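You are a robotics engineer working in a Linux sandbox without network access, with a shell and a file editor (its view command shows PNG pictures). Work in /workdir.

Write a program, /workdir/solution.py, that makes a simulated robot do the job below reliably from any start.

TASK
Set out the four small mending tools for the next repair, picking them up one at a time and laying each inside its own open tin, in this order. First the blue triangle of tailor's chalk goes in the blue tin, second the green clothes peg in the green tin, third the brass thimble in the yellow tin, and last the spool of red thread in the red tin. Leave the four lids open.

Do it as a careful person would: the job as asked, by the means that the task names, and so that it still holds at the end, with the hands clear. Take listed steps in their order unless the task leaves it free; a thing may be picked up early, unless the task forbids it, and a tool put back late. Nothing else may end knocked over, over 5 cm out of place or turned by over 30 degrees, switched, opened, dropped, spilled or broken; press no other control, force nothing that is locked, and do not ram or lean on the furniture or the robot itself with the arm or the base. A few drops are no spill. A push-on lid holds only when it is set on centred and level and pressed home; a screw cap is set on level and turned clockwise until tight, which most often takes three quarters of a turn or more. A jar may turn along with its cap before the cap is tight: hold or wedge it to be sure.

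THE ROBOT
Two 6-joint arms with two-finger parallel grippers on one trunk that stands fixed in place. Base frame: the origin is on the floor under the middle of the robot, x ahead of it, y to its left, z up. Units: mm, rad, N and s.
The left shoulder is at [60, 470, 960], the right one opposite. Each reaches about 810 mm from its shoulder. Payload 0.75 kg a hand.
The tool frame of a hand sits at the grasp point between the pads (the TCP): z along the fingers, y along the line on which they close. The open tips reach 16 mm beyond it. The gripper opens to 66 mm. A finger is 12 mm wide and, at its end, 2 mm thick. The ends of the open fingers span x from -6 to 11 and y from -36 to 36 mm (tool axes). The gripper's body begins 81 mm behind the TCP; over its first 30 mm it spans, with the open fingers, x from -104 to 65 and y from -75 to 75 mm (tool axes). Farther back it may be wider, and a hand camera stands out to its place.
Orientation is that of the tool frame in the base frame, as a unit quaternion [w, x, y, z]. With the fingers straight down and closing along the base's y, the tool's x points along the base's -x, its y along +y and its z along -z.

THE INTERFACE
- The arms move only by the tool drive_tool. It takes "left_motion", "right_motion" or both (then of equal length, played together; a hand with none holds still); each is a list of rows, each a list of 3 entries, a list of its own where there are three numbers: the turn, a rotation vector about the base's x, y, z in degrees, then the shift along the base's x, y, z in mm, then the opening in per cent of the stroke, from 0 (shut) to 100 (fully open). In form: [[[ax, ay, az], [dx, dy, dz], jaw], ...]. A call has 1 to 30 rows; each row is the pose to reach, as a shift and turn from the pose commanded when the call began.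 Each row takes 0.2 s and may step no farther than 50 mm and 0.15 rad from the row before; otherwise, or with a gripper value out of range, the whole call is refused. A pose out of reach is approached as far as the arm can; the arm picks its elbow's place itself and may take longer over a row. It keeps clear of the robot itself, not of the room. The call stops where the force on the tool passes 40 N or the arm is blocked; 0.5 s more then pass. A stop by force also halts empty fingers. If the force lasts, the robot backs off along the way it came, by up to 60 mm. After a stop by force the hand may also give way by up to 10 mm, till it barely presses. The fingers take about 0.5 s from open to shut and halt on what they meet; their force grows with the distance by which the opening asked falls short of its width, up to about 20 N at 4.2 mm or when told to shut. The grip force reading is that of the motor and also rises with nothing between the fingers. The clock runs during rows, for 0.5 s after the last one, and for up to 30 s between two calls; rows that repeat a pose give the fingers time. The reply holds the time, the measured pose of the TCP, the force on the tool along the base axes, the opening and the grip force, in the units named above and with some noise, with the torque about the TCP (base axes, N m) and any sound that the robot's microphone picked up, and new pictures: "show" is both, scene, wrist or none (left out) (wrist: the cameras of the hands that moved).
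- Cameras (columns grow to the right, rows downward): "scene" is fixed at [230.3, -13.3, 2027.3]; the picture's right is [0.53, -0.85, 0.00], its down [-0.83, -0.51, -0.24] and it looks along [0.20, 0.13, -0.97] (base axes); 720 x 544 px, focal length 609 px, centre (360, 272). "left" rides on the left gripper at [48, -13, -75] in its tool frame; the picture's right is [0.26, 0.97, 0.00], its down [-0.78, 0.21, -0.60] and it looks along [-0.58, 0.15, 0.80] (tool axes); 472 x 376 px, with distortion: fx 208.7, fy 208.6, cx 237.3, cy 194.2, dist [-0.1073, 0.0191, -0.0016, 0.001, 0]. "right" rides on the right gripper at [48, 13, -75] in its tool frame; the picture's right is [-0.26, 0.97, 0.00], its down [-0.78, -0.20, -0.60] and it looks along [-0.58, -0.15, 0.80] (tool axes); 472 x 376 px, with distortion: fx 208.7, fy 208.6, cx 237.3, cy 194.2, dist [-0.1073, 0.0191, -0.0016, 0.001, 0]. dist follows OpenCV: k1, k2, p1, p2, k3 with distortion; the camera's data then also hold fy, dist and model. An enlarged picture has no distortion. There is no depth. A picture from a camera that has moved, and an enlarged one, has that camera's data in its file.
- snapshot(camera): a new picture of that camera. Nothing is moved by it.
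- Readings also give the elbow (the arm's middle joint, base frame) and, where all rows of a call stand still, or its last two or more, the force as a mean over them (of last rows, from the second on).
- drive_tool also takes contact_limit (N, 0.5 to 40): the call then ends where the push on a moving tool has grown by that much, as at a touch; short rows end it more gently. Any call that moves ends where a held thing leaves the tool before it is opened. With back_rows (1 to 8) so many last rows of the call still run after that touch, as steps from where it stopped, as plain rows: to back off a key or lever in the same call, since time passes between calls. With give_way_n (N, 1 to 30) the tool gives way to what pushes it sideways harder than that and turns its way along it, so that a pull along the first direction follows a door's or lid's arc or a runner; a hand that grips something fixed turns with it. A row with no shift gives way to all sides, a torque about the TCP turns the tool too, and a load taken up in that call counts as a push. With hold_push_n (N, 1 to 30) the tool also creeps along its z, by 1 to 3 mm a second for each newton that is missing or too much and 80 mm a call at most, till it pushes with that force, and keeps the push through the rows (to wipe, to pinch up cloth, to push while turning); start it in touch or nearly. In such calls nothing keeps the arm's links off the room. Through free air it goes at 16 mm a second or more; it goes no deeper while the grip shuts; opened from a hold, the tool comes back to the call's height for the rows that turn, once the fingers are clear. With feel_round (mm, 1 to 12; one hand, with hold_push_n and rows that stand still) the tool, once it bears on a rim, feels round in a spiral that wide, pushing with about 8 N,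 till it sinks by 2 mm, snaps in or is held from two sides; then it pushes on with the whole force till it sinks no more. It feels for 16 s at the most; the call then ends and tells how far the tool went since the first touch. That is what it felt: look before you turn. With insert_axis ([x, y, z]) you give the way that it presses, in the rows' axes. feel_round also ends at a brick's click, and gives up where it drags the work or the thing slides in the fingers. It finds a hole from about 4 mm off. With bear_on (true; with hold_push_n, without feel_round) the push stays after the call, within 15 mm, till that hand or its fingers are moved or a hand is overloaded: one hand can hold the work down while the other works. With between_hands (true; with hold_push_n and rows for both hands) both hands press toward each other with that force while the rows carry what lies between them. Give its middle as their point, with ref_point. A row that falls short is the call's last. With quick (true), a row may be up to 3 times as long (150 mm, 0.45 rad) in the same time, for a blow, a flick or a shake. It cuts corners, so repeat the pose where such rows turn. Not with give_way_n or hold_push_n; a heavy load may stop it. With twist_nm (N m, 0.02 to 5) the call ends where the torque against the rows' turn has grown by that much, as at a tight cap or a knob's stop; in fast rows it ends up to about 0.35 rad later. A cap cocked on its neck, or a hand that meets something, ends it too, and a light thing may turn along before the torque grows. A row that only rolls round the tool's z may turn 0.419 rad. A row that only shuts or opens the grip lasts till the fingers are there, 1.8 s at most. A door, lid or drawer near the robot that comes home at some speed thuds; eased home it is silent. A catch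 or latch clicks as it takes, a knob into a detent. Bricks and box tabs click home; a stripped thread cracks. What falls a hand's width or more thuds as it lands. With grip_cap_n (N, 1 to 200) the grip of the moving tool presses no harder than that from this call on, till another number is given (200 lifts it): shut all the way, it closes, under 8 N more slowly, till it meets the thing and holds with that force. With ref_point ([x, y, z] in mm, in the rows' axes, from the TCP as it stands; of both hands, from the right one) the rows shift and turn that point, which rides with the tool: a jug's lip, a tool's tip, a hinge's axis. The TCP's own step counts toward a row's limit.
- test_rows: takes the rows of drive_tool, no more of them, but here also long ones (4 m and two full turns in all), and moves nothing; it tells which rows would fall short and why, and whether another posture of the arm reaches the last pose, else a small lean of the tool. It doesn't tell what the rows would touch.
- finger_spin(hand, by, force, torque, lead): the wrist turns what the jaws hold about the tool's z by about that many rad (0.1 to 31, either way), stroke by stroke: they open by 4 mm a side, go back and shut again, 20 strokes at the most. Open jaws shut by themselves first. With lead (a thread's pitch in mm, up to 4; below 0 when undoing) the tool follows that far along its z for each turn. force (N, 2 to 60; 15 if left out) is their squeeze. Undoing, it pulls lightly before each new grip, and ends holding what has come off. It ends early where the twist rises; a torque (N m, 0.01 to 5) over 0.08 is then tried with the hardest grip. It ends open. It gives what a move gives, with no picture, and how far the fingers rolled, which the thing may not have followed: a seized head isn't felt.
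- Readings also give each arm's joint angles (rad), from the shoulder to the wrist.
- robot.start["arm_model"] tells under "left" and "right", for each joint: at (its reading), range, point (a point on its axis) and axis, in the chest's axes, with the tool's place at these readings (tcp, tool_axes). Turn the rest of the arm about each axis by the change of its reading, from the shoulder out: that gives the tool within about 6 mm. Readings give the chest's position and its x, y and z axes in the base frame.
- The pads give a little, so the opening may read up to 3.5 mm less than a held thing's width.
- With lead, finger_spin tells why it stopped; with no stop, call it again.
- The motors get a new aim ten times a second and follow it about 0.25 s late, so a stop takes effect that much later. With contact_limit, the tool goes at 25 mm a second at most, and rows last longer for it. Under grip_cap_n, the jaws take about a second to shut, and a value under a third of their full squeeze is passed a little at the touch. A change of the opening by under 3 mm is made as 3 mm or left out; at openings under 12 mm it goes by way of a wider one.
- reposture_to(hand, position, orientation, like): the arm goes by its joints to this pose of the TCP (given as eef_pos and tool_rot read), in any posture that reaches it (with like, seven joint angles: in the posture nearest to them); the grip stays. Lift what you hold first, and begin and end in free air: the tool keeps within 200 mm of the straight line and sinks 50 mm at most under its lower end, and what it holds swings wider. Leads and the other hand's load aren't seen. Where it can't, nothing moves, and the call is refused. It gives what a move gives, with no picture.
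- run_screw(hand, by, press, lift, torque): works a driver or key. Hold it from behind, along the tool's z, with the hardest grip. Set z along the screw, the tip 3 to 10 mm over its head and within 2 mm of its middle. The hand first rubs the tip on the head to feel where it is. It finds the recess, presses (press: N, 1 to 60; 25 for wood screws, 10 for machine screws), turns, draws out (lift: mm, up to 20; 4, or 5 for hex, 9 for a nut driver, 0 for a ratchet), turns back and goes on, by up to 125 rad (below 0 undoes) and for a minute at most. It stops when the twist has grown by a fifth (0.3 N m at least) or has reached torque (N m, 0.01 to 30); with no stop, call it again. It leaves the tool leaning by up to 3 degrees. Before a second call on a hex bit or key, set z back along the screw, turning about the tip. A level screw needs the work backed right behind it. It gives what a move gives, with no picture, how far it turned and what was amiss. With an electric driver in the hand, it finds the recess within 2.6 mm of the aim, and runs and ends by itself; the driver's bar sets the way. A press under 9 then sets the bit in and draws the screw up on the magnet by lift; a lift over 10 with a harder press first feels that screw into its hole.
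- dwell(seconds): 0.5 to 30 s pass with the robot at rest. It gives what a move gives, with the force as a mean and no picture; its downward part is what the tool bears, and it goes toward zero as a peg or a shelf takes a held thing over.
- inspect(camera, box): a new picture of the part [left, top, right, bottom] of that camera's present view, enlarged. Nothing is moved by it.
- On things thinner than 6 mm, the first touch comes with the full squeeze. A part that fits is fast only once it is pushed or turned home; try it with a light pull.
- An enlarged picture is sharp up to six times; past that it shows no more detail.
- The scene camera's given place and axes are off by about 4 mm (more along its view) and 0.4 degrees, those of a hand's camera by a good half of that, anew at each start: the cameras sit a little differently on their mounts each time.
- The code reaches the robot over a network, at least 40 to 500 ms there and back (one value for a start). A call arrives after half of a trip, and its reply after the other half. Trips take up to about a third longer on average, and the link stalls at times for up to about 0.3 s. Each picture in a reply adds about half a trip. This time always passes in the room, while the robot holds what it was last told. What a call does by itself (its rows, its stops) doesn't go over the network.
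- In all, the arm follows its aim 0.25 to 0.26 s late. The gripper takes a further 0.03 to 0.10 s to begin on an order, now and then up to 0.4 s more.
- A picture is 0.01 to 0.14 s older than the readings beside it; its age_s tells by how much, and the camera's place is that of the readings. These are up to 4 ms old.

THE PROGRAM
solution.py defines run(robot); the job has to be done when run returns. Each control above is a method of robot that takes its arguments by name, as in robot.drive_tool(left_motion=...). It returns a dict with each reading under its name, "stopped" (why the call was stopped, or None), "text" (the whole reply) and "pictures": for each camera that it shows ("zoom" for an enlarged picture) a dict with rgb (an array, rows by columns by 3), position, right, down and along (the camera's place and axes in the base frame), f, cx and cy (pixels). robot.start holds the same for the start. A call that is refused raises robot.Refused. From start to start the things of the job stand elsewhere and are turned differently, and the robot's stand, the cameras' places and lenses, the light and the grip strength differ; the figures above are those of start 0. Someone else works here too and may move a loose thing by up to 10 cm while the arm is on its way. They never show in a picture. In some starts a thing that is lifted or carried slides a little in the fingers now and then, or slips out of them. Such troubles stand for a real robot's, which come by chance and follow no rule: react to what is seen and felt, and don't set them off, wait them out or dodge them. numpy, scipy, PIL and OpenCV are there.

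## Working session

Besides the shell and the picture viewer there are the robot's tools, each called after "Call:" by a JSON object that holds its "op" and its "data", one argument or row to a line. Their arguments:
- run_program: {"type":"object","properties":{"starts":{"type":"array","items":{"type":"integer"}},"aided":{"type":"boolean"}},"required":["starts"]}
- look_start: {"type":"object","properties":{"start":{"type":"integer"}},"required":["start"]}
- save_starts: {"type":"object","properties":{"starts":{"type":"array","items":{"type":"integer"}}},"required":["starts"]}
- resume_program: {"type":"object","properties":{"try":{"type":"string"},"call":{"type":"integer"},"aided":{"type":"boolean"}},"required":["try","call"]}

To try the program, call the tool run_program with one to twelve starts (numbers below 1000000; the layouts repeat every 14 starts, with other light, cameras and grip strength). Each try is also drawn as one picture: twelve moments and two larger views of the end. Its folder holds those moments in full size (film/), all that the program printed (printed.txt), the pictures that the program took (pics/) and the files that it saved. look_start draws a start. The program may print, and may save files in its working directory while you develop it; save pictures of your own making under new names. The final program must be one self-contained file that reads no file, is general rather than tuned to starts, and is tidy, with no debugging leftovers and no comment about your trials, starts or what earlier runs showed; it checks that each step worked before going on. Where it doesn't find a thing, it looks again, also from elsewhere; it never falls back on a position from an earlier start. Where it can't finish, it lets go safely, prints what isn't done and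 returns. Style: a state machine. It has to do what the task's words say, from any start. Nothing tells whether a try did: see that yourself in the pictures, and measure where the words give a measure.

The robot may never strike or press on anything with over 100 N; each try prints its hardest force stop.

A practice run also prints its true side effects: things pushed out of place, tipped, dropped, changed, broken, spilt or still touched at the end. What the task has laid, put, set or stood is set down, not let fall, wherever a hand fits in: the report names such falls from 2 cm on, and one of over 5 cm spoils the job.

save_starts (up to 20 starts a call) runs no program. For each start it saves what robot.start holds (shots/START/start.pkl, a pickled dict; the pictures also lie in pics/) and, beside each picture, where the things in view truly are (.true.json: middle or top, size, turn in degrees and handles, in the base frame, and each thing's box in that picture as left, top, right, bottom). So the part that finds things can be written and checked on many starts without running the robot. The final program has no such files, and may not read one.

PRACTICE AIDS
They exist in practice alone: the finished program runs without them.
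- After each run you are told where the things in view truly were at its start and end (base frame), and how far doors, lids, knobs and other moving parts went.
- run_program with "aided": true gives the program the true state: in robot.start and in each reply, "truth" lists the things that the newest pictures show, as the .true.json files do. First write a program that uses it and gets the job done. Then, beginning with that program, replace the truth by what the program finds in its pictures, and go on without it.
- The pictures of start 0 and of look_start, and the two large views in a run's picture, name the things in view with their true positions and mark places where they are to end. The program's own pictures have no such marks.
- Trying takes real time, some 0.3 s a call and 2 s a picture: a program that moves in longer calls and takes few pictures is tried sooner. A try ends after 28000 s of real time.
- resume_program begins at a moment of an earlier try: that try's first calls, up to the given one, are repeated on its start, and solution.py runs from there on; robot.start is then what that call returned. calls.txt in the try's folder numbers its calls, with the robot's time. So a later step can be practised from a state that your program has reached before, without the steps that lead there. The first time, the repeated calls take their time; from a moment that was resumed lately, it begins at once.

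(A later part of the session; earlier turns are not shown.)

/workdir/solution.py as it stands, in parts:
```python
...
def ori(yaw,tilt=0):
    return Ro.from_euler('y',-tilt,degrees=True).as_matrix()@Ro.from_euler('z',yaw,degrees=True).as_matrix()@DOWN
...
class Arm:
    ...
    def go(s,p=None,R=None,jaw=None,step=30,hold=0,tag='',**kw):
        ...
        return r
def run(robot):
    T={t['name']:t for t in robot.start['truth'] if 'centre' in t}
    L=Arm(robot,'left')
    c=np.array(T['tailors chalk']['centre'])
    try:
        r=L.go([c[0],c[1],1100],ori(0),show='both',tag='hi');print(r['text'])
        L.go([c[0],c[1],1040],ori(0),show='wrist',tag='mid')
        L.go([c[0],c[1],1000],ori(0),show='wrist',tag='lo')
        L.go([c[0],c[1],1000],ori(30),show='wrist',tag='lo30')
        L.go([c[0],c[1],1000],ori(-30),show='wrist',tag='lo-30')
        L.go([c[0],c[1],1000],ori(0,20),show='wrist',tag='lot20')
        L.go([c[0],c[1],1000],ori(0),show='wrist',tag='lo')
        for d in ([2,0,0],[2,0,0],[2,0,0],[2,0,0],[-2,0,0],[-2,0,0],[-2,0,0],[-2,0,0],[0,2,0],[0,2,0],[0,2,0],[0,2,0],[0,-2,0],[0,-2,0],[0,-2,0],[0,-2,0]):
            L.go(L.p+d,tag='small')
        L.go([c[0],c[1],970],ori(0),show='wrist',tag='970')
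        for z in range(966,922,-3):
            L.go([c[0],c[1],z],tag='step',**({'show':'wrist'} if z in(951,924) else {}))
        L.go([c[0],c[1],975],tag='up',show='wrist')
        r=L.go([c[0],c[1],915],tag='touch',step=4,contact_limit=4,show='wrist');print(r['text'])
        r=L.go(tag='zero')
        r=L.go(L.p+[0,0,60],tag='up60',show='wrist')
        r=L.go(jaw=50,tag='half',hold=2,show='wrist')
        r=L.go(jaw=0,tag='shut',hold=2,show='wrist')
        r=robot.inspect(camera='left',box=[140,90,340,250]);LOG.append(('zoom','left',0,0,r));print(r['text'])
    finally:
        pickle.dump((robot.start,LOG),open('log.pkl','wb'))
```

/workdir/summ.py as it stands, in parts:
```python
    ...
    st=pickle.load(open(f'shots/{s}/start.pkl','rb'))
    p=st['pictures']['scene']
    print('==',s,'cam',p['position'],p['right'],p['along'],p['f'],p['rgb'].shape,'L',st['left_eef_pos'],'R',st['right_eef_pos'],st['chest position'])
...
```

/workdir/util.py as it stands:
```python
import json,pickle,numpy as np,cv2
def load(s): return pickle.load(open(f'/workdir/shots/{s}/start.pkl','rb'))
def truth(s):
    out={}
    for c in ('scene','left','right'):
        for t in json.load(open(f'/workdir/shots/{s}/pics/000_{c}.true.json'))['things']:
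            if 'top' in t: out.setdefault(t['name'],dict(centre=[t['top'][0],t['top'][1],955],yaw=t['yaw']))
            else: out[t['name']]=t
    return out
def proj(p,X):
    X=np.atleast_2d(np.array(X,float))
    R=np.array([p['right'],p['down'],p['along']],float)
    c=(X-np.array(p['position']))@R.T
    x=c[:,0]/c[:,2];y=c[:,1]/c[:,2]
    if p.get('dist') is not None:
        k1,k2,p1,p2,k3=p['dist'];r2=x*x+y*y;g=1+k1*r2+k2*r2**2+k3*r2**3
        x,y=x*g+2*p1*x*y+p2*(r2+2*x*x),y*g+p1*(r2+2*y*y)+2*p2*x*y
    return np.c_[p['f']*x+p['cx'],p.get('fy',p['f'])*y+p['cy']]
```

View /workdir/runs/002_start10/film.png

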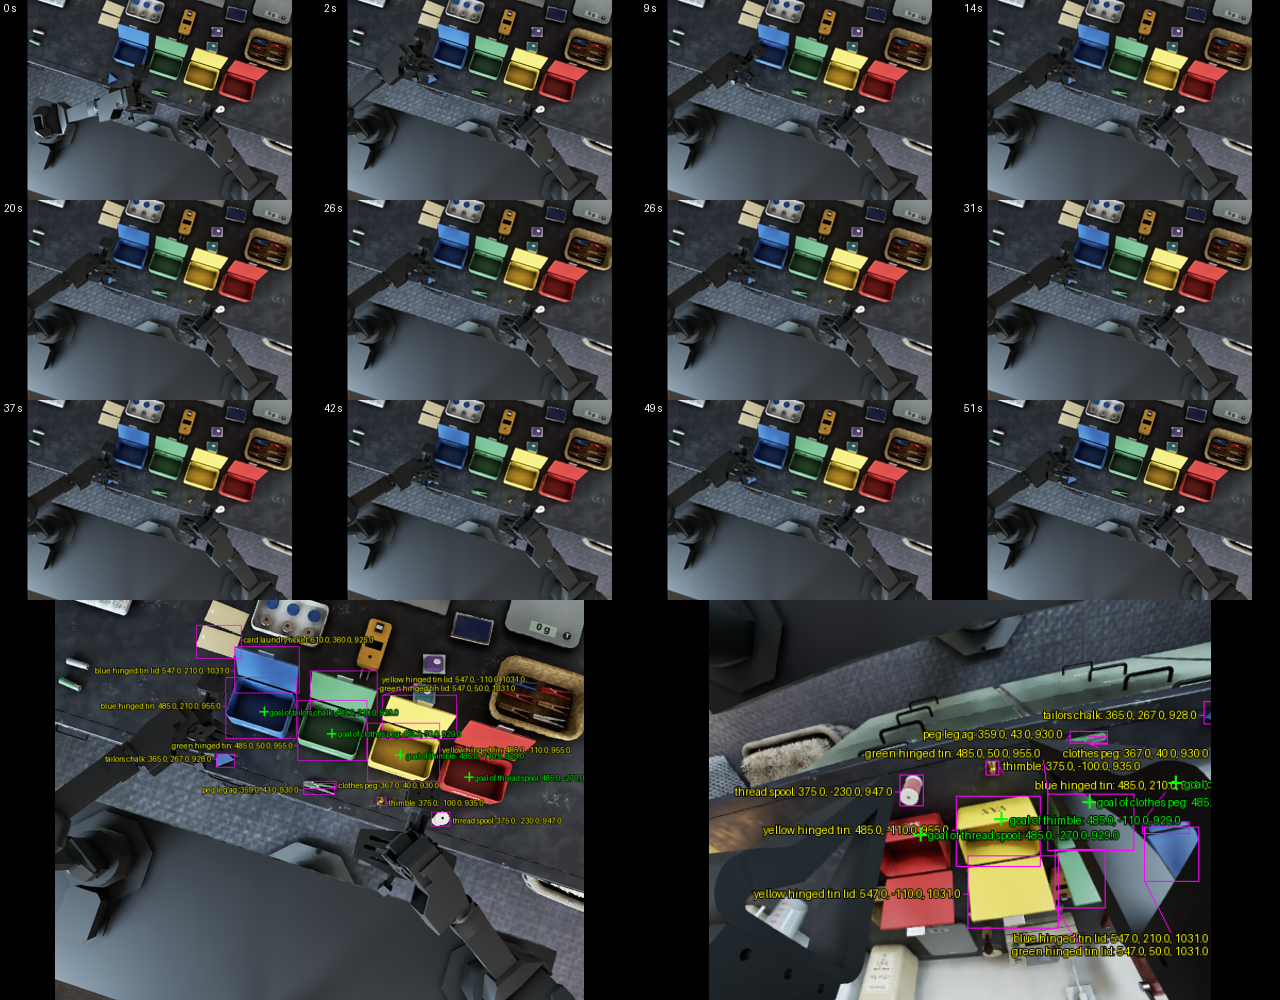

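```bash
cd /workdir
python3 - <<'E'
from util import *
st,LOG=pickle.load(open('runs/002_start10/log.pkl','rb'))
T=truth(10)
ims=[]
for tag,h,pp,R,r in LOG:
    if 'left' not in (r.get('pictures') or {}): continue
    p=r['pictures']['left']
    im=p['rgb'][:,:,::-1].copy()
    for n,t in T.items():
        if n in('blue hinged tin','green hinged tin'):
            x,y,_=t['centre']
            P=[[x-45,y-65,985],[x+45,y-65,985],[x+45,y+65,985],[x-45,y+65,985]]
            P=np.concatenate([np.linspace(P[i],P[(i+1)%4],20) for i in range(4)])
            for u in proj(p,P):
                if abs(u).max()<1000: cv2.circle(im,tuple(u.round().astype(int)),0,(255,0,255))
    cv2.drawMarker(im,tuple(proj(p,[366,266,932])[0].round().astype(int)),(0,255,255),0,8)
    cv2.putText(im,f"{tag} {r['left_eef_pos'][2]}",(5,15),0,.5,(0,255,0))
    ims.append(im)
print(len(ims))
sel=[ims[i] for i in (0,1,2,3,5,7,9,13,14)]
cv2.imwrite('v/a.png',np.vstack([np.hstack(sel[i:i+3]) for i in (0,3,6)]))
print({k:(v if k!='rgb' else v.shape) for k,v in LOG[-1][4]['pictures']['zoom'].items()})
E
```

```text
15
{'position': array([ 318.4,  257.1, 1093.6]), 'right': array([-0.2525,  0.9675,  0.0136]), 'down': array([0.7913, 0.1984, 0.5784]), 'along': array([ 0.5569,  0.1568, -0.8157]), 'f': 468.0, 'cx': 229.8, 'cy': 245.9, 'age_s': 0.101, 'rgb': (376, 472, 3)}
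```

View /workdir/v/a.png

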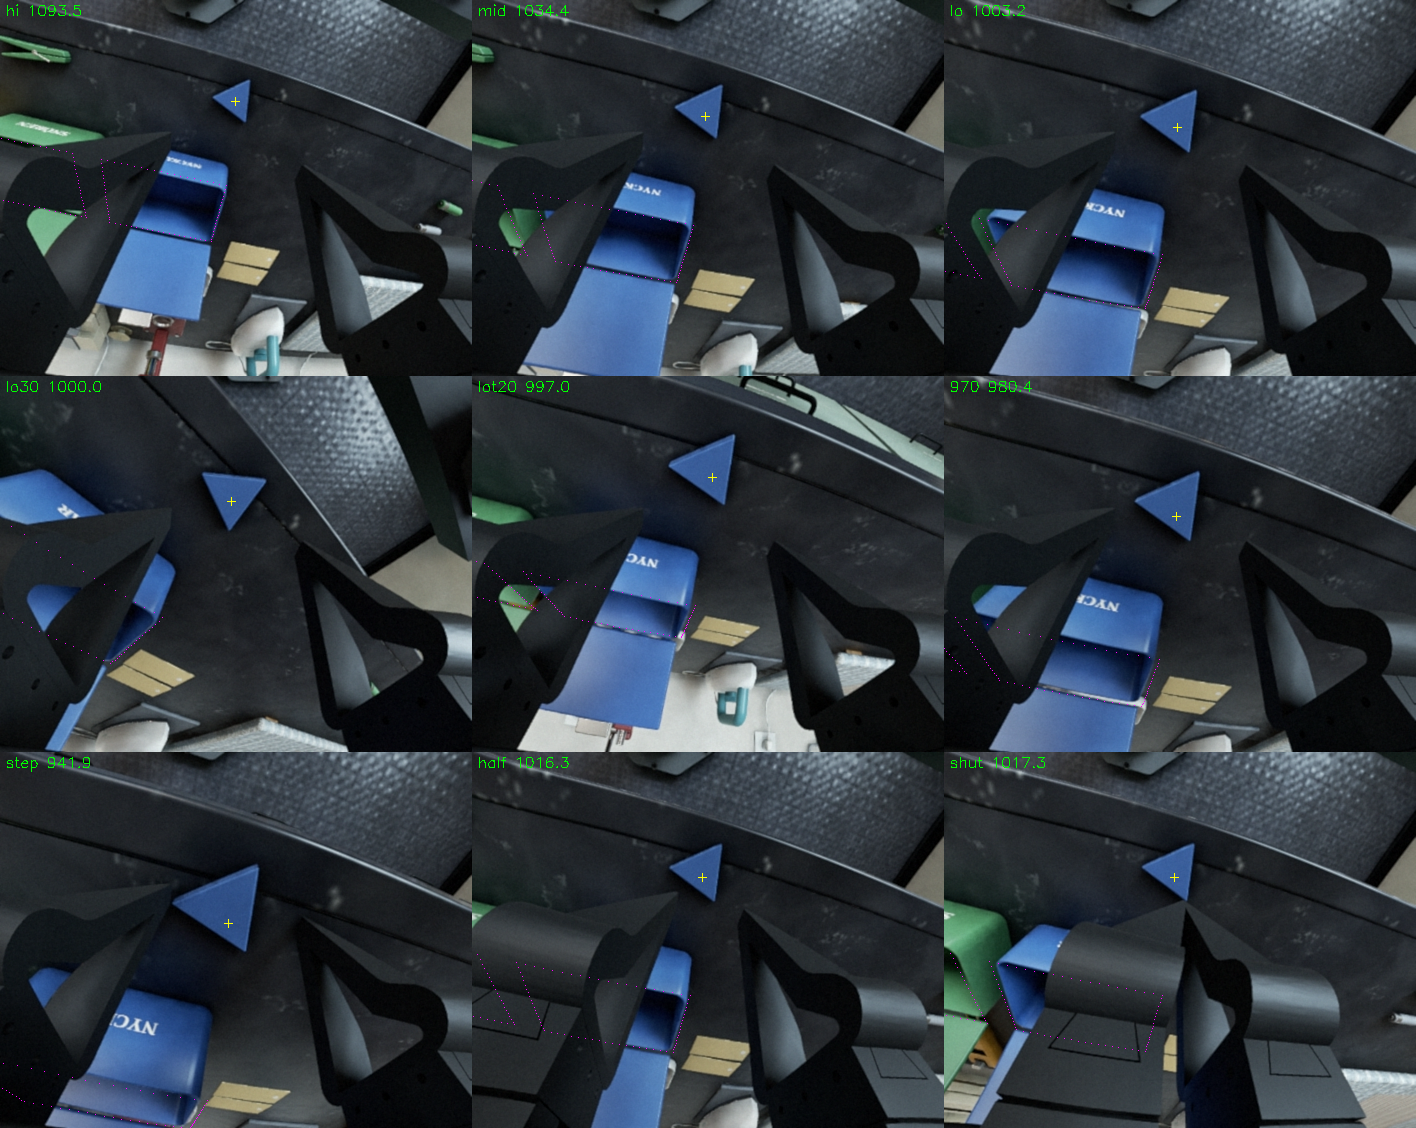

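```bash
cd /workdir; python3 - <<'E'
s=open('solution.py').read()
head=s[:s.index('def run(robot)')]
open('exphead.py','w').write(head)
open('solution.py','w').write(head+'''
def box(p,X,w):
    R=np.array([p['right'],p['down'],p['along']]);c=R@(np.array(X)-p['position'])
    u=p['f']*c[0]/c[2]+p['cx'];v=p['f']*c[1]/c[2]+p['cy']
    return [int(u-w/2),int(v-w*.378),int(u+w/2),int(v+w*.378)]
def run(robot):
    L=Arm(robot,'left');sc=robot.start['pictures']['scene']
    def z(tag,back,w):
        r=robot.inspect(camera='scene',box=box(sc,L.p-back*L.R[:,2],w));LOG.append((tag,'left',L.p,L.R,r))
    try:
        P=[290,-60,1200]
        RA=np.array([[0,0,-1],[1,0,0],[0,-1,0.]]).T
        RB=np.array([[-1,0,0],[0,0,-1],[0,-1,0.]]).T
        RC=np.array([[0,0,1],[-1,0,0],[0,-1,0.]]).T
        print(np.linalg.det(RA),np.linalg.det(RB),np.linalg.det(RC))
        L.go(P,RA,hold=2,tag='A100');z('zA100',60,230)
        L.go(P,RB,hold=2,tag='B100');z('zB100',80,300)
        L.go(P,RC,hold=2,tag='C100',show='wrist');z('zC100',50,200)
        L.go(jaw=60,hold=2,tag='C60',show='wrist');z('zC60',50,200)
        L.go(jaw=25,hold=2,tag='C25',show='wrist');z('zC25',50,200)
        L.go(P,RB,hold=2,tag='B25');z('zB25',50,200)
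    finally:
        pickle.dump((robot.start,LOG),open('log.pkl','wb'))
''')
E
```

```text
(no output)
```

Call:
{"op": "run_program", "data": {
  "starts": [0],
  "aided": true
}}

```text
start 0: the program ran to its end; ended at 22 s after 12 calls; force stops 0; side effects: none; picture: runs/003_start0/film.png
truly, at the start (base frame, mm): tailors chalk middle [451.0, 352.0, 928.0], turned -160.0 degrees; blue hinged tin top [585.0, 310.0, 929.0], turned -90.0 degrees; clothes peg middle [479.0, 140.0, 930.0], turned -90.0 degrees; green hinged tin top [585.0, 150.0, 929.0], turned -90.0 degrees; thimble middle [452.0, -13.0, 935.0], turned -34.0 degrees; yellow hinged tin top [585.0, -10.0, 929.0], turned -90.0 degrees; thread spool middle [475.0, -130.0, 947.0], turned -90.0 degrees; red hinged tin top [585.0, -170.0, 929.0], turned -90.0 degrees; peg leg ag middle [471.0, 143.0, 930.0], turned to -0.0 degrees (shut 0.0, open 17.0); green hinged tin middle [585.0, 150.0, 955.0], turned -90.0 degrees; green hinged tin lid middle [647.0, 150.0, 1031.0], turned to 105.0 degrees (shut 0.0, open 105.0); yellow hinged tin middle [585.0, -10.0, 955.0], turned -90.0 degrees; blue hinged tin middle [585.0, 310.0, 955.0], turned -90.0 degrees; yellow hinged tin lid middle [647.0, -10.0, 1031.0], turned to 105.0 degrees (shut 0.0, open 105.0); blue hinged tin lid middle [647.0, 310.0, 1031.0], turned to 105.0 degrees (shut 0.0, open 105.0)
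truly, at the end (base frame, mm): tailors chalk middle [451.0, 352.0, 928.0], turned -160.0 degrees; blue hinged tin top [585.0, 310.0, 929.0], turned -90.0 degrees; clothes peg middle [479.0, 140.0, 930.0], turned -90.0 degrees; green hinged tin top [585.0, 150.0, 929.0], turned -90.0 degrees; thimble middle [452.0, -13.0, 935.0], turned -34.0 degrees; yellow hinged tin top [585.0, -10.0, 929.0], turned -90.0 degrees; thread spool middle [475.0, -130.0, 947.0], turned -90.0 degrees; red hinged tin top [585.0, -170.0, 929.0], turned -90.0 degrees; peg leg ag middle [471.0, 143.0, 930.0], turned to -0.0 degrees (shut 0.0, open 17.0); yellow hinged tin middle [585.0, -10.0, 955.0], turned -90.0 degrees; yellow hinged tin lid middle [647.0, -10.0, 1031.0], turned to 105.0 degrees (shut 0.0, open 105.0); red hinged tin middle [585.0, -170.0, 955.0], turned -90.0 degrees; red hinged tin lid middle [647.0, -170.0, 1031.0], turned to 105.0 degrees (shut 0.0, open 105.0); green hinged tin middle [585.0, 150.0, 955.0], turned -90.0 degrees; green hinged tin lid middle [647.0, 150.0, 1031.0], turned to 105.0 degrees (shut 0.0, open 105.0)
truly, parts that move: peg leg ag turns from 0 (shut) to 17 (open) degrees: -0 at the start, -0 to -0 on the way, -0 at the end; green hinged tin lid turns from 0 (shut) to 105 (open) degrees: 105 at the start, 105 to 105 on the way, 105 at the end; yellow hinged tin lid turns from 0 (shut) to 105 (open) degrees: 105 at the start, 105 to 105 on the way, 105 at the end; blue hinged tin lid turns from 0 (shut) to 105 (open) degrees: 105 at the start, 105 to 105 on the way, 105 at the end; red hinged tin lid turns from 0 (shut) to 105 (open) degrees: 105 at the start, 105 to 105 on the way, 105 at the end
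1.0 1.0 1.0
A100 t 4.5 cmd [ 290.  -60. 1200.] err [-0.9  0.1 -5. ] [ 0.7  0.3 -0.7] F [-8.6, 9.7, -2.8] op 66.0 0.4 None
B100 t 8.6 cmd [ 290.  -60. 1200.] err [ 1.6 -0.9 -5.7] [0.  0.4 0.6] F [5.1, -5.9, 2.5] op 66.0 0.2 None
C100 t 12.8 cmd [ 290.  -60. 1200.] err [  2.2  -1.7 -12.9] [2.5 0.9 0.9] F [-4.4, 5.8, -6.5] op 66.0 0.1 None
C60 t 14.8 cmd [ 290.  -60. 1200.] err [  2.2  -1.4 -11.9] [2.5 1.1 0.9] F [-2.6, 2.1, -4.3] op 40.0 0.0 None
C25 t 16.9 cmd [ 290.  -60. 1200.] err [  2.1  -1.3 -11.5] [2.5 0.9 0.9] F [-2.2, 2.4, -5.7] op 16.1 0.0 None
B25 t 21.1 cmd [ 290.  -60. 1200.] err [ 1.3 -1.8 -4.7] [-0.   0.4  0.9] F [3.3, -8.8, 5.5] op 16.1 0.2 None
```

```bash
cd /workdir; cat > rect.py <<'E'
from util import *
from scipy.spatial.transform import Rotation as Ro
def rot(q): return Ro.from_quat(list(q[1:])+[q[0]]).as_matrix()
st,LOG=pickle.load(open('runs/003_start0/log.pkl','rb'))
out={}
for i,(tag,h,pp,R,r) in enumerate(LOG):
    if not tag.startswith('z'): continue
    prev=LOG[i-1][4];P=np.array(prev['left_eef_pos']);R=rot(prev['left_tool_rot'])
    p=r['pictures']['zoom'];k=3
    ax=0 if 'B' in tag else 1
    a,z=np.meshgrid(np.arange(-130,110,1/k),np.arange(-190,30,1/k))
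    X=P+a.reshape(-1,1)*R[:,ax]+z.reshape(-1,1)*R[:,2]
    uv=proj(p,X).astype(np.float32).reshape(*a.shape,2)
    im=cv2.remap(p['rgb'][:,:,::-1],uv[...,0],uv[...,1],cv2.INTER_LINEAR)
    im=(255*np.clip(im/170,0,1)**.55).astype(np.uint8)
    for aa in range(-120,110,20):
        for zz in range(-180,30,20):
            cv2.drawMarker(im,((aa+130)*k,(zz+190)*k),(0,255,255),0,4)
        cv2.putText(im,str(aa),((aa+130)*k-10,im.shape[0]-3),0,.35,(0,255,0))
    for zz in range(-180,30,20): cv2.putText(im,str(zz),(0,(zz+190)*k+3),0,.35,(0,255,0))
    cv2.putText(im,tag+str((R.T@(p['position']-P)).round()),(40,15),0,.5,(0,0,255))
    out[tag]=im
cv2.imwrite('v/a.png',np.vstack([np.hstack([out['zA100'],out['zB100']]),np.hstack([out['zC100'],out['zB25']])]))
cv2.imwrite('v/b.png',np.hstack([out['zC60'],out['zC25']]))
E
python3 rect.py
```

```text
(no output)
```

View /workdir/v/a.png

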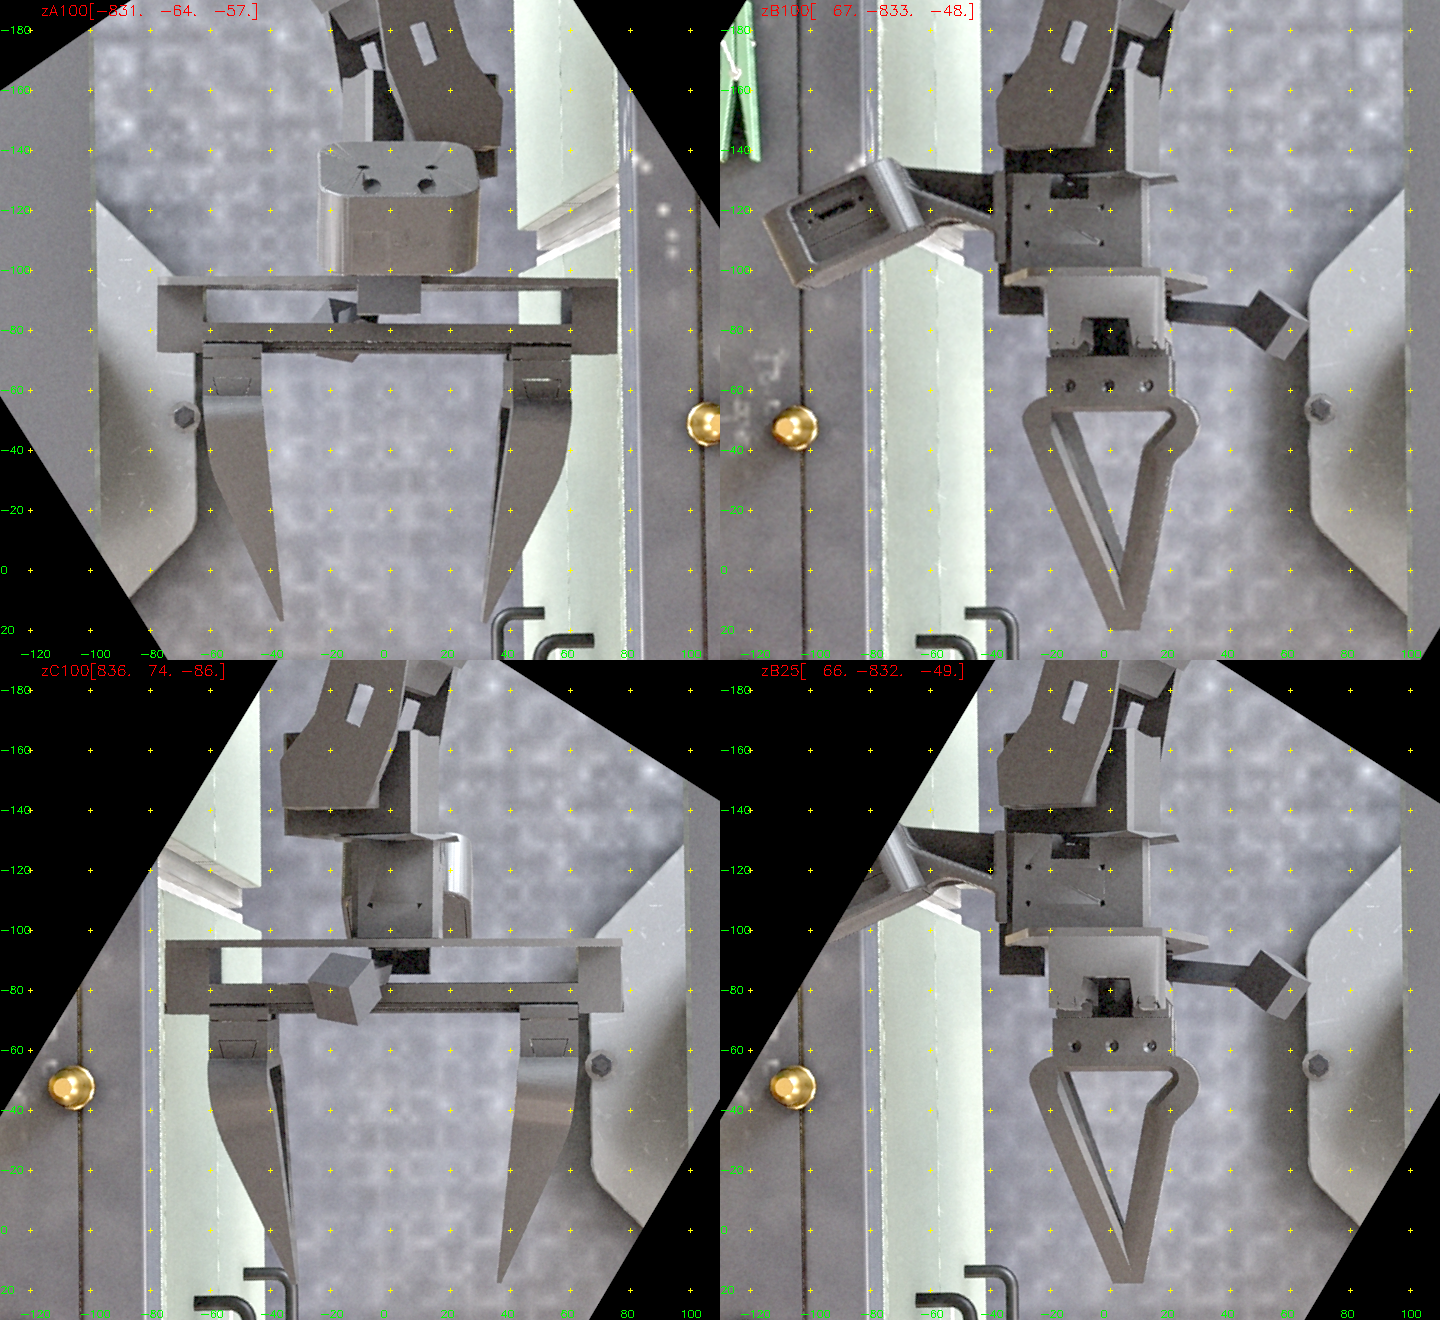

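View /workdir/v/b.png

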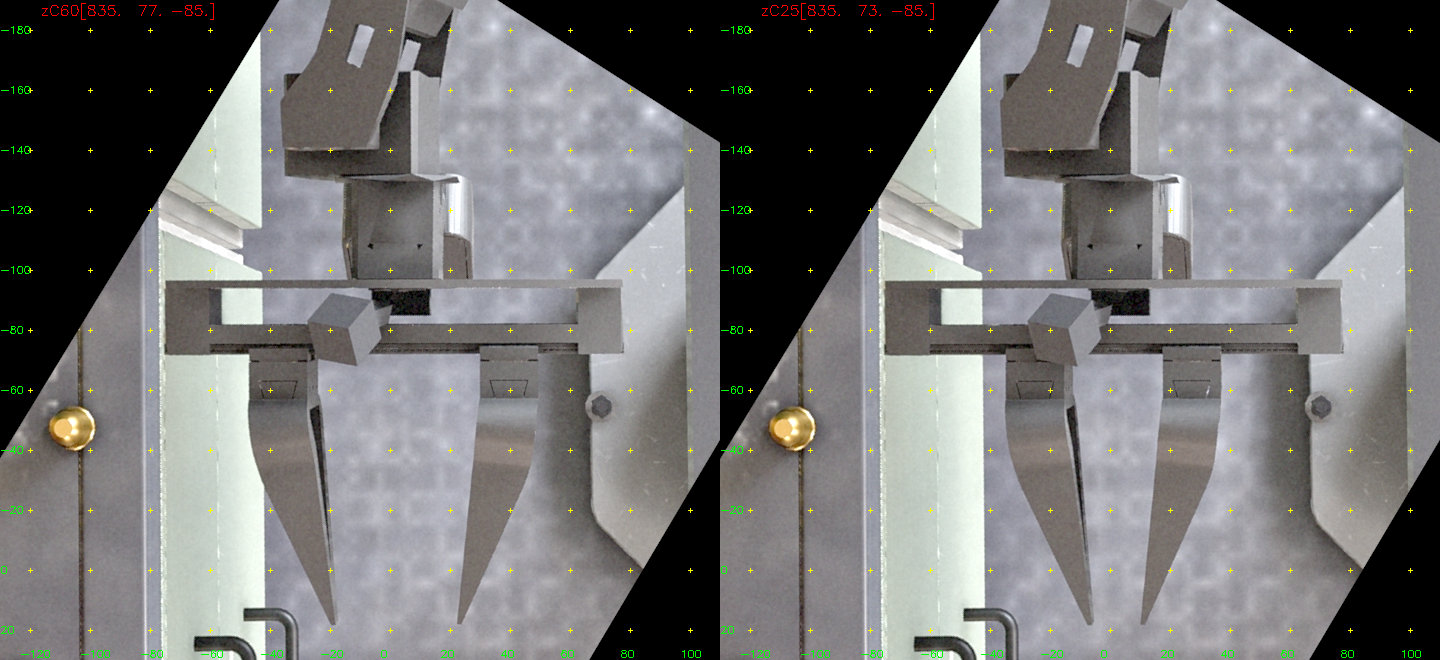

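```bash
cd /workdir
python3 - <<'E'
from util import *
from scipy.optimize import least_squares
from scipy.spatial.transform import Rotation as Ro
st,LOG=pickle.load(open('runs/002_start10/log.pkl','rb'))
print([ (t['name'],t.get('box')) for t in LOG[1][4]['truth']])
import itertools
for s in (0,3,9,10,13,17,18):
  st=load(s)
  for c in ('left','right','scene'):
    p=st['pictures'][c]
    th=[t for t in json.load(open(f'shots/{s}/pics/000_{c}.true.json'))['things'] if 'box' in t and 'size' in t and t['tilt']==0]
    if len(th)<3: continue
    H,W=p['rgb'].shape[:2]
    def res(x):
        q=dict(p);dR=Ro.from_rotvec(np.radians(x[3:])).as_matrix()
        for k in('right','down','along'):q[k]=dR@p[k]
        q['position']=p['position']+x[:3]
        o=[]
        for t in th:
            C=np.array(list(itertools.product([-.5,.5],repeat=3)))*t['size']
            uv=proj(q,C@Ro.from_euler('z',t['yaw'],degrees=True).as_matrix().T+t['centre'])
            b=np.r_[uv.min(0),uv.max(0)];b=np.clip(b,0,[W,H,W,H]);o+=list(b-t['box'])
        return np.array(o)
    r=least_squares(res,np.zeros(6),loss='soft_l1')
    print(s,c,len(th),r.x.round(1),np.abs(r.fun).mean().round(2))
E
cat exphead.py > solution.py; cat >> solution.py <<'E'
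def box(p,X,w):
    R=np.array([p['right'],p['down'],p['along']]);c=R@(np.array(X)-p['position'])
    u=p['f']*c[0]/c[2]+p['cx'];v=p['f']*c[1]/c[2]+p['cy']
    return [max(0,int(u-w/2)),max(0,int(v-w*.378)),min(720,int(u+w/2)),min(544,int(v+w*.378))]
def run(robot):
    T={t['name']:t for t in robot.start['truth']}
    L=Arm(robot,'left');Rr=Arm(robot,'right');sc=robot.start['pictures']['scene']
    try:
        L.go([280,560,1170],ori(0));Rr.go([280,-560,1170],ori(0),show='scene',tag='parked')
        for n in ('tailors chalk','clothes peg','thimble','thread spool','green hinged tin'):
            X=T[n].get('centre') or T[n]['top']
            if 'tin' in n: X=[X[0]+20,X[1],990]
            r=robot.inspect(camera='scene',box=box(sc,X,190 if 'tin' in n else 100));LOG.append((n,'left',X,0,r))
    finally:
        pickle.dump((robot.start,LOG),open('log.pkl','wb'))
E
```

```text
[('tailors chalk', None), ('blue hinged tin', None), ('clothes peg', None), ('green hinged tin', None), ('thimble', None), ('yellow hinged tin', None), ('thread spool', None), ('red hinged tin', None), ('blue hinged tin', None), ('blue hinged tin lid', None), ('peg leg ag', None), ('green hinged tin', None), ('green hinged tin lid', None), ('card laundry ticket', None), ('yellow hinged tin', None), ('yellow hinged tin lid', None)]
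0 left 4 [ 25.2  72.8 104.9  -5.5  10.2  -8. ] 1.52
0 scene 7 [131.6  99.   46.9  -4.9   6.9  -1.1] 1.68
3 left 7 [-1.1 -0.8  3.   0.1  0.6  0.8] 6.76
3 right 6 [ 5.6  3.7  6.  -3.1  1.   0.3] 6.0
3 scene 7 [ 88.6 -26.2  22.2   1.7   4.8   0.4] 2.79
9 left 6 [-4.5 11.7 -1.4  2.4 -1.   2.6] 3.63
9 right 7 [-16.1   4.3   2.   -2.7  -2.   -1.5] 4.63
9 scene 7 [ 94.8 -51.3  36.9   2.2   5.1   0.9] 5.66
10 left 7 [  9.4 -11.5  20.5   1.2   3.8   1.3] 6.76
10 right 7 [ 5.  -0.1  8.3  0.   1.9  2.1] 7.38
10 scene 7 [111.6 -28.6  18.3   1.6   6.1  -0.3] 1.97
13 left 6 [-0.1  2.6  3.   0.5 -0.7 -0.1] 3.42
13 right 6 [-2.9 17.7  6.1 -0.4 -1.  -2.6] 5.68
13 scene 7 [-43.1 -38.4  29.1   2.9  -2.8  -0.2] 2.59
17 left 7 [-9.7  3.4  2.6 -0.6 -0.9  0.9] 6.69
17 scene 7 [ 7.3 -4.6 10.1  0.4  0.2  0.3] 1.08
18 left 7 [11.8 -6.5 11.3  1.8  3.   2.6] 6.87
18 right 7 [ 8.9 14.  14.8 -2.9  3.6 -0. ] 7.33
18 scene 7 [ 54.2 -57.5  34.6   3.7   3.   -0. ] 1.93
```

Call:
{"op": "run_program", "data": {
  "starts": [11,9],
  "aided": true
}}

```text
start 11: the program ran to its end; ended at 5 s after 7 calls; force stops 0; side effects: none; picture: runs/004_start11/film.png
truly, at the start (base frame, mm): tailors chalk middle [335.0, 331.0, 928.0], turned 66.0 degrees; blue hinged tin top [435.0, 260.0, 929.0], turned -90.0 degrees; clothes peg middle [303.0, 93.0, 930.0], turned 87.0 degrees; green hinged tin top [435.0, 100.0, 929.0], turned -90.0 degrees; thimble middle [325.0, -50.0, 935.0], turned -90.0 degrees; yellow hinged tin top [435.0, -60.0, 929.0], turned -90.0 degrees; thread spool middle [325.0, -180.0, 947.0], turned -90.0 degrees; red hinged tin top [435.0, -220.0, 929.0], turned -90.0 degrees; green hinged tin lid middle [497.0, 100.0, 1031.0], turned to 105.0 degrees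 (shut 0.0, open 105.0); blue hinged tin lid middle [497.0, 260.0, 1031.0], turned to 105.0 degrees (shut 0.0, open 105.0); peg leg ag middle [311.0, 90.0, 930.0], turned to -0.0 degrees (shut 0.0, open 17.0); green hinged tin middle [435.0, 100.0, 955.0], turned -90.0 degrees; blue hinged tin middle [435.0, 260.0, 955.0], turned -90.0 degrees; yellow hinged tin lid middle [497.0, -60.0, 1031.0], turned to 105.0 degrees (shut 0.0, open 105.0); red hinged tin lid middle [497.0, -220.0, 1031.0], turned to 105.0 degrees (shut 0.0, open 105.0); red hinged tin middle [435.0, -220.0, 955.0], turned -90.0 degrees
truly, at the end (base frame, mm): tailors chalk middle [335.0, 331.0, 928.0], turned 66.0 degrees; blue hinged tin top [435.0, 260.0, 929.0], turned -90.0 degrees; clothes peg middle [303.0, 93.0, 930.0], turned 87.0 degrees; green hinged tin top [435.0, 100.0, 929.0], turned -90.0 degrees; thimble middle [325.0, -50.0, 935.0], turned -90.0 degrees; yellow hinged tin top [435.0, -60.0, 929.0], turned -90.0 degrees; thread spool middle [325.0, -180.0, 947.0], turned -90.0 degrees; red hinged tin top [435.0, -220.0, 929.0], turned -90.0 degrees; rechargeable cell middle [361.0, 691.0, 932.0], turned -96.0 degrees; rechargeable cell middle [411.0, 691.0, 932.0], turned -89.0 degrees; yellow duster middle [433.0, -811.0, 926.0], its own corners [[314.0, -731.0, 926.0], [349.0, -925.0, 926.0], [545.0, -890.0, 926.0], [510.0, -696.0, 926.0]], 100% lying open; leak alarm middle [383.0, 850.0, 938.0], turned -90.0 degrees; blue hinged tin lid middle [497.0, 260.0, 1031.0], turned to 105.0 degrees (shut 0.0, open 105.0); card laundry ticket middle [560.0, 410.0, 925.0], turned -90.0 degrees; measuring jug middle [610.0, -687.0, 983.0], turned -120.0 degrees; blue hinged tin middle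 [435.0, 260.0, 955.0], turned -90.0 degrees
truly, parts that move: green hinged tin lid turns from 0 (shut) to 105 (open) degrees: 105 at the start, 105 to 105 on the way, 105 at the end; blue hinged tin lid turns from 0 (shut) to 105 (open) degrees: 105 at the start, 105 to 105 on the way, 105 at the end; peg leg ag turns from 0 (shut) to 17 (open) degrees: -0 at the start, -0 to -0 on the way, -0 at the end; yellow hinged tin lid turns from 0 (shut) to 105 (open) degrees: 105 at the start, 105 to 105 on the way, 105 at the end; red hinged tin lid turns from 0 (shut) to 105 (open) degrees: 105 at the start, 105 to 105 on the way, 105 at the end; peg leg cm turns from 0 (shut) to 17 (open) degrees: -0 at the start, -0 to -0 on the way, -0 at the end
 t 3.4 cmd [ 280.  560. 1170.] err [-2.9  2.1  2.1] [-0.9  0.2  0.2] F [-8.0, -4.8, -9.9] op 66.0 0.0 None
parked t 4.7 cmd [ 280. -560. 1170.] err [-1.6  3.1 -1.5] [0.2 0.1 0.1] F [-7.9, 4.6, -12.4] op 66.0 0.0 None

start 9: the program ran to its end; ended at 11 s after 7 calls; force stops 0; side effects: none; picture: runs/004_start9/film.png
truly, at the start (base frame, mm): tailors chalk middle [239.0, 150.0, 928.0], turned 169.0 degrees; blue hinged tin top [385.0, 210.0, 929.0], turned -90.0 degrees; clothes peg middle [279.0, 40.0, 930.0], turned -90.0 degrees; green hinged tin top [385.0, 50.0, 929.0], turned -90.0 degrees; thimble middle [275.0, -100.0, 935.0], turned -90.0 degrees; yellow hinged tin top [385.0, -110.0, 929.0], turned -90.0 degrees; thread spool middle [284.0, -227.0, 947.0], turned -168.0 degrees; red hinged tin top [385.0, -270.0, 929.0], turned -90.0 degrees; green hinged tin lid middle [447.0, 50.0, 1031.0], turned to 105.0 degrees (shut 0.0, open 105.0); yellow hinged tin lid middle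 [447.0, -110.0, 1031.0], turned to 105.0 degrees (shut 0.0, open 105.0); blue hinged tin lid middle [447.0, 210.0, 1031.0], turned to 105.0 degrees (shut 0.0, open 105.0); peg leg ag middle [271.0, 43.0, 930.0], turned to -0.0 degrees (shut 0.0, open 17.0); yellow hinged tin middle [385.0, -110.0, 955.0], turned -90.0 degrees; green hinged tin middle [385.0, 50.0, 955.0], turned -90.0 degrees; red hinged tin lid middle [447.0, -270.0, 1031.0], turned to 105.0 degrees (shut 0.0, open 105.0); blue hinged tin middle [385.0, 210.0, 955.0], turned -90.0 degrees
truly, at the end (base frame, mm): tailors chalk middle [239.0, 150.0, 928.0], turned 169.0 degrees; blue hinged tin top [385.0, 210.0, 929.0], turned -90.0 degrees; clothes peg middle [279.0, 40.0, 930.0], turned -90.0 degrees; green hinged tin top [385.0, 50.0, 929.0], turned -90.0 degrees; thimble middle [275.0, -100.0, 935.0], turned -90.0 degrees; yellow hinged tin top [385.0, -110.0, 929.0], turned -90.0 degrees; thread spool middle [284.0, -227.0, 947.0], turned -168.0 degrees; red hinged tin top [385.0, -270.0, 929.0], turned -90.0 degrees; rechargeable cell middle [311.0, 641.0, 932.0], turned -96.0 degrees; rechargeable cell middle [362.0, 641.0, 932.0], turned -89.0 degrees; leak alarm middle [333.0, 800.0, 938.0], turned -90.0 degrees; red hinged tin lid middle [447.0, -270.0, 1031.0], turned to 105.0 degrees (shut 0.0, open 105.0); red hinged tin middle [385.0, -270.0, 955.0], turned -90.0 degrees; measuring jug middle [560.0, -737.0, 983.0], turned -120.0 degrees; detergent cup middle [600.0, -580.0, 958.0], turned -90.0 degrees; card laundry ticket middle [510.0, 360.0, 925.0], turned -90.0 degrees
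truly, parts that move: green hinged tin lid turns from 0 (shut) to 105 (open) degrees: 105 at the start, 105 to 105 on the way, 105 at the end; yellow hinged tin lid turns from 0 (shut) to 105 (open) degrees: 105 at the start, 105 to 105 on the way, 105 at the end; blue hinged tin lid turns from 0 (shut) to 105 (open) degrees: 105 at the start, 105 to 105 on the way, 105 at the end; peg leg ag turns from 0 (shut) to 17 (open) degrees: -0 at the start, -0 to -0 on the way, -0 at the end; red hinged tin lid turns from 0 (shut) to 105 (open) degrees: 105 at the start, 105 to 105 on the way, 105 at the end
 t 3.9 cmd [ 280.  560. 1170.] err [-1.8  1.9  4.8] [-1.4  0.  -0.2] F [-7.7, -5.2, -9.9] op 66.0 0.0 None
parked t 7.8 cmd [ 280. -560. 1170.] err [-2.   2.   3.6] [0.9 0.3 0.1] F [-9.8, 4.0, -10.1] op 66.0 0.0 None
```

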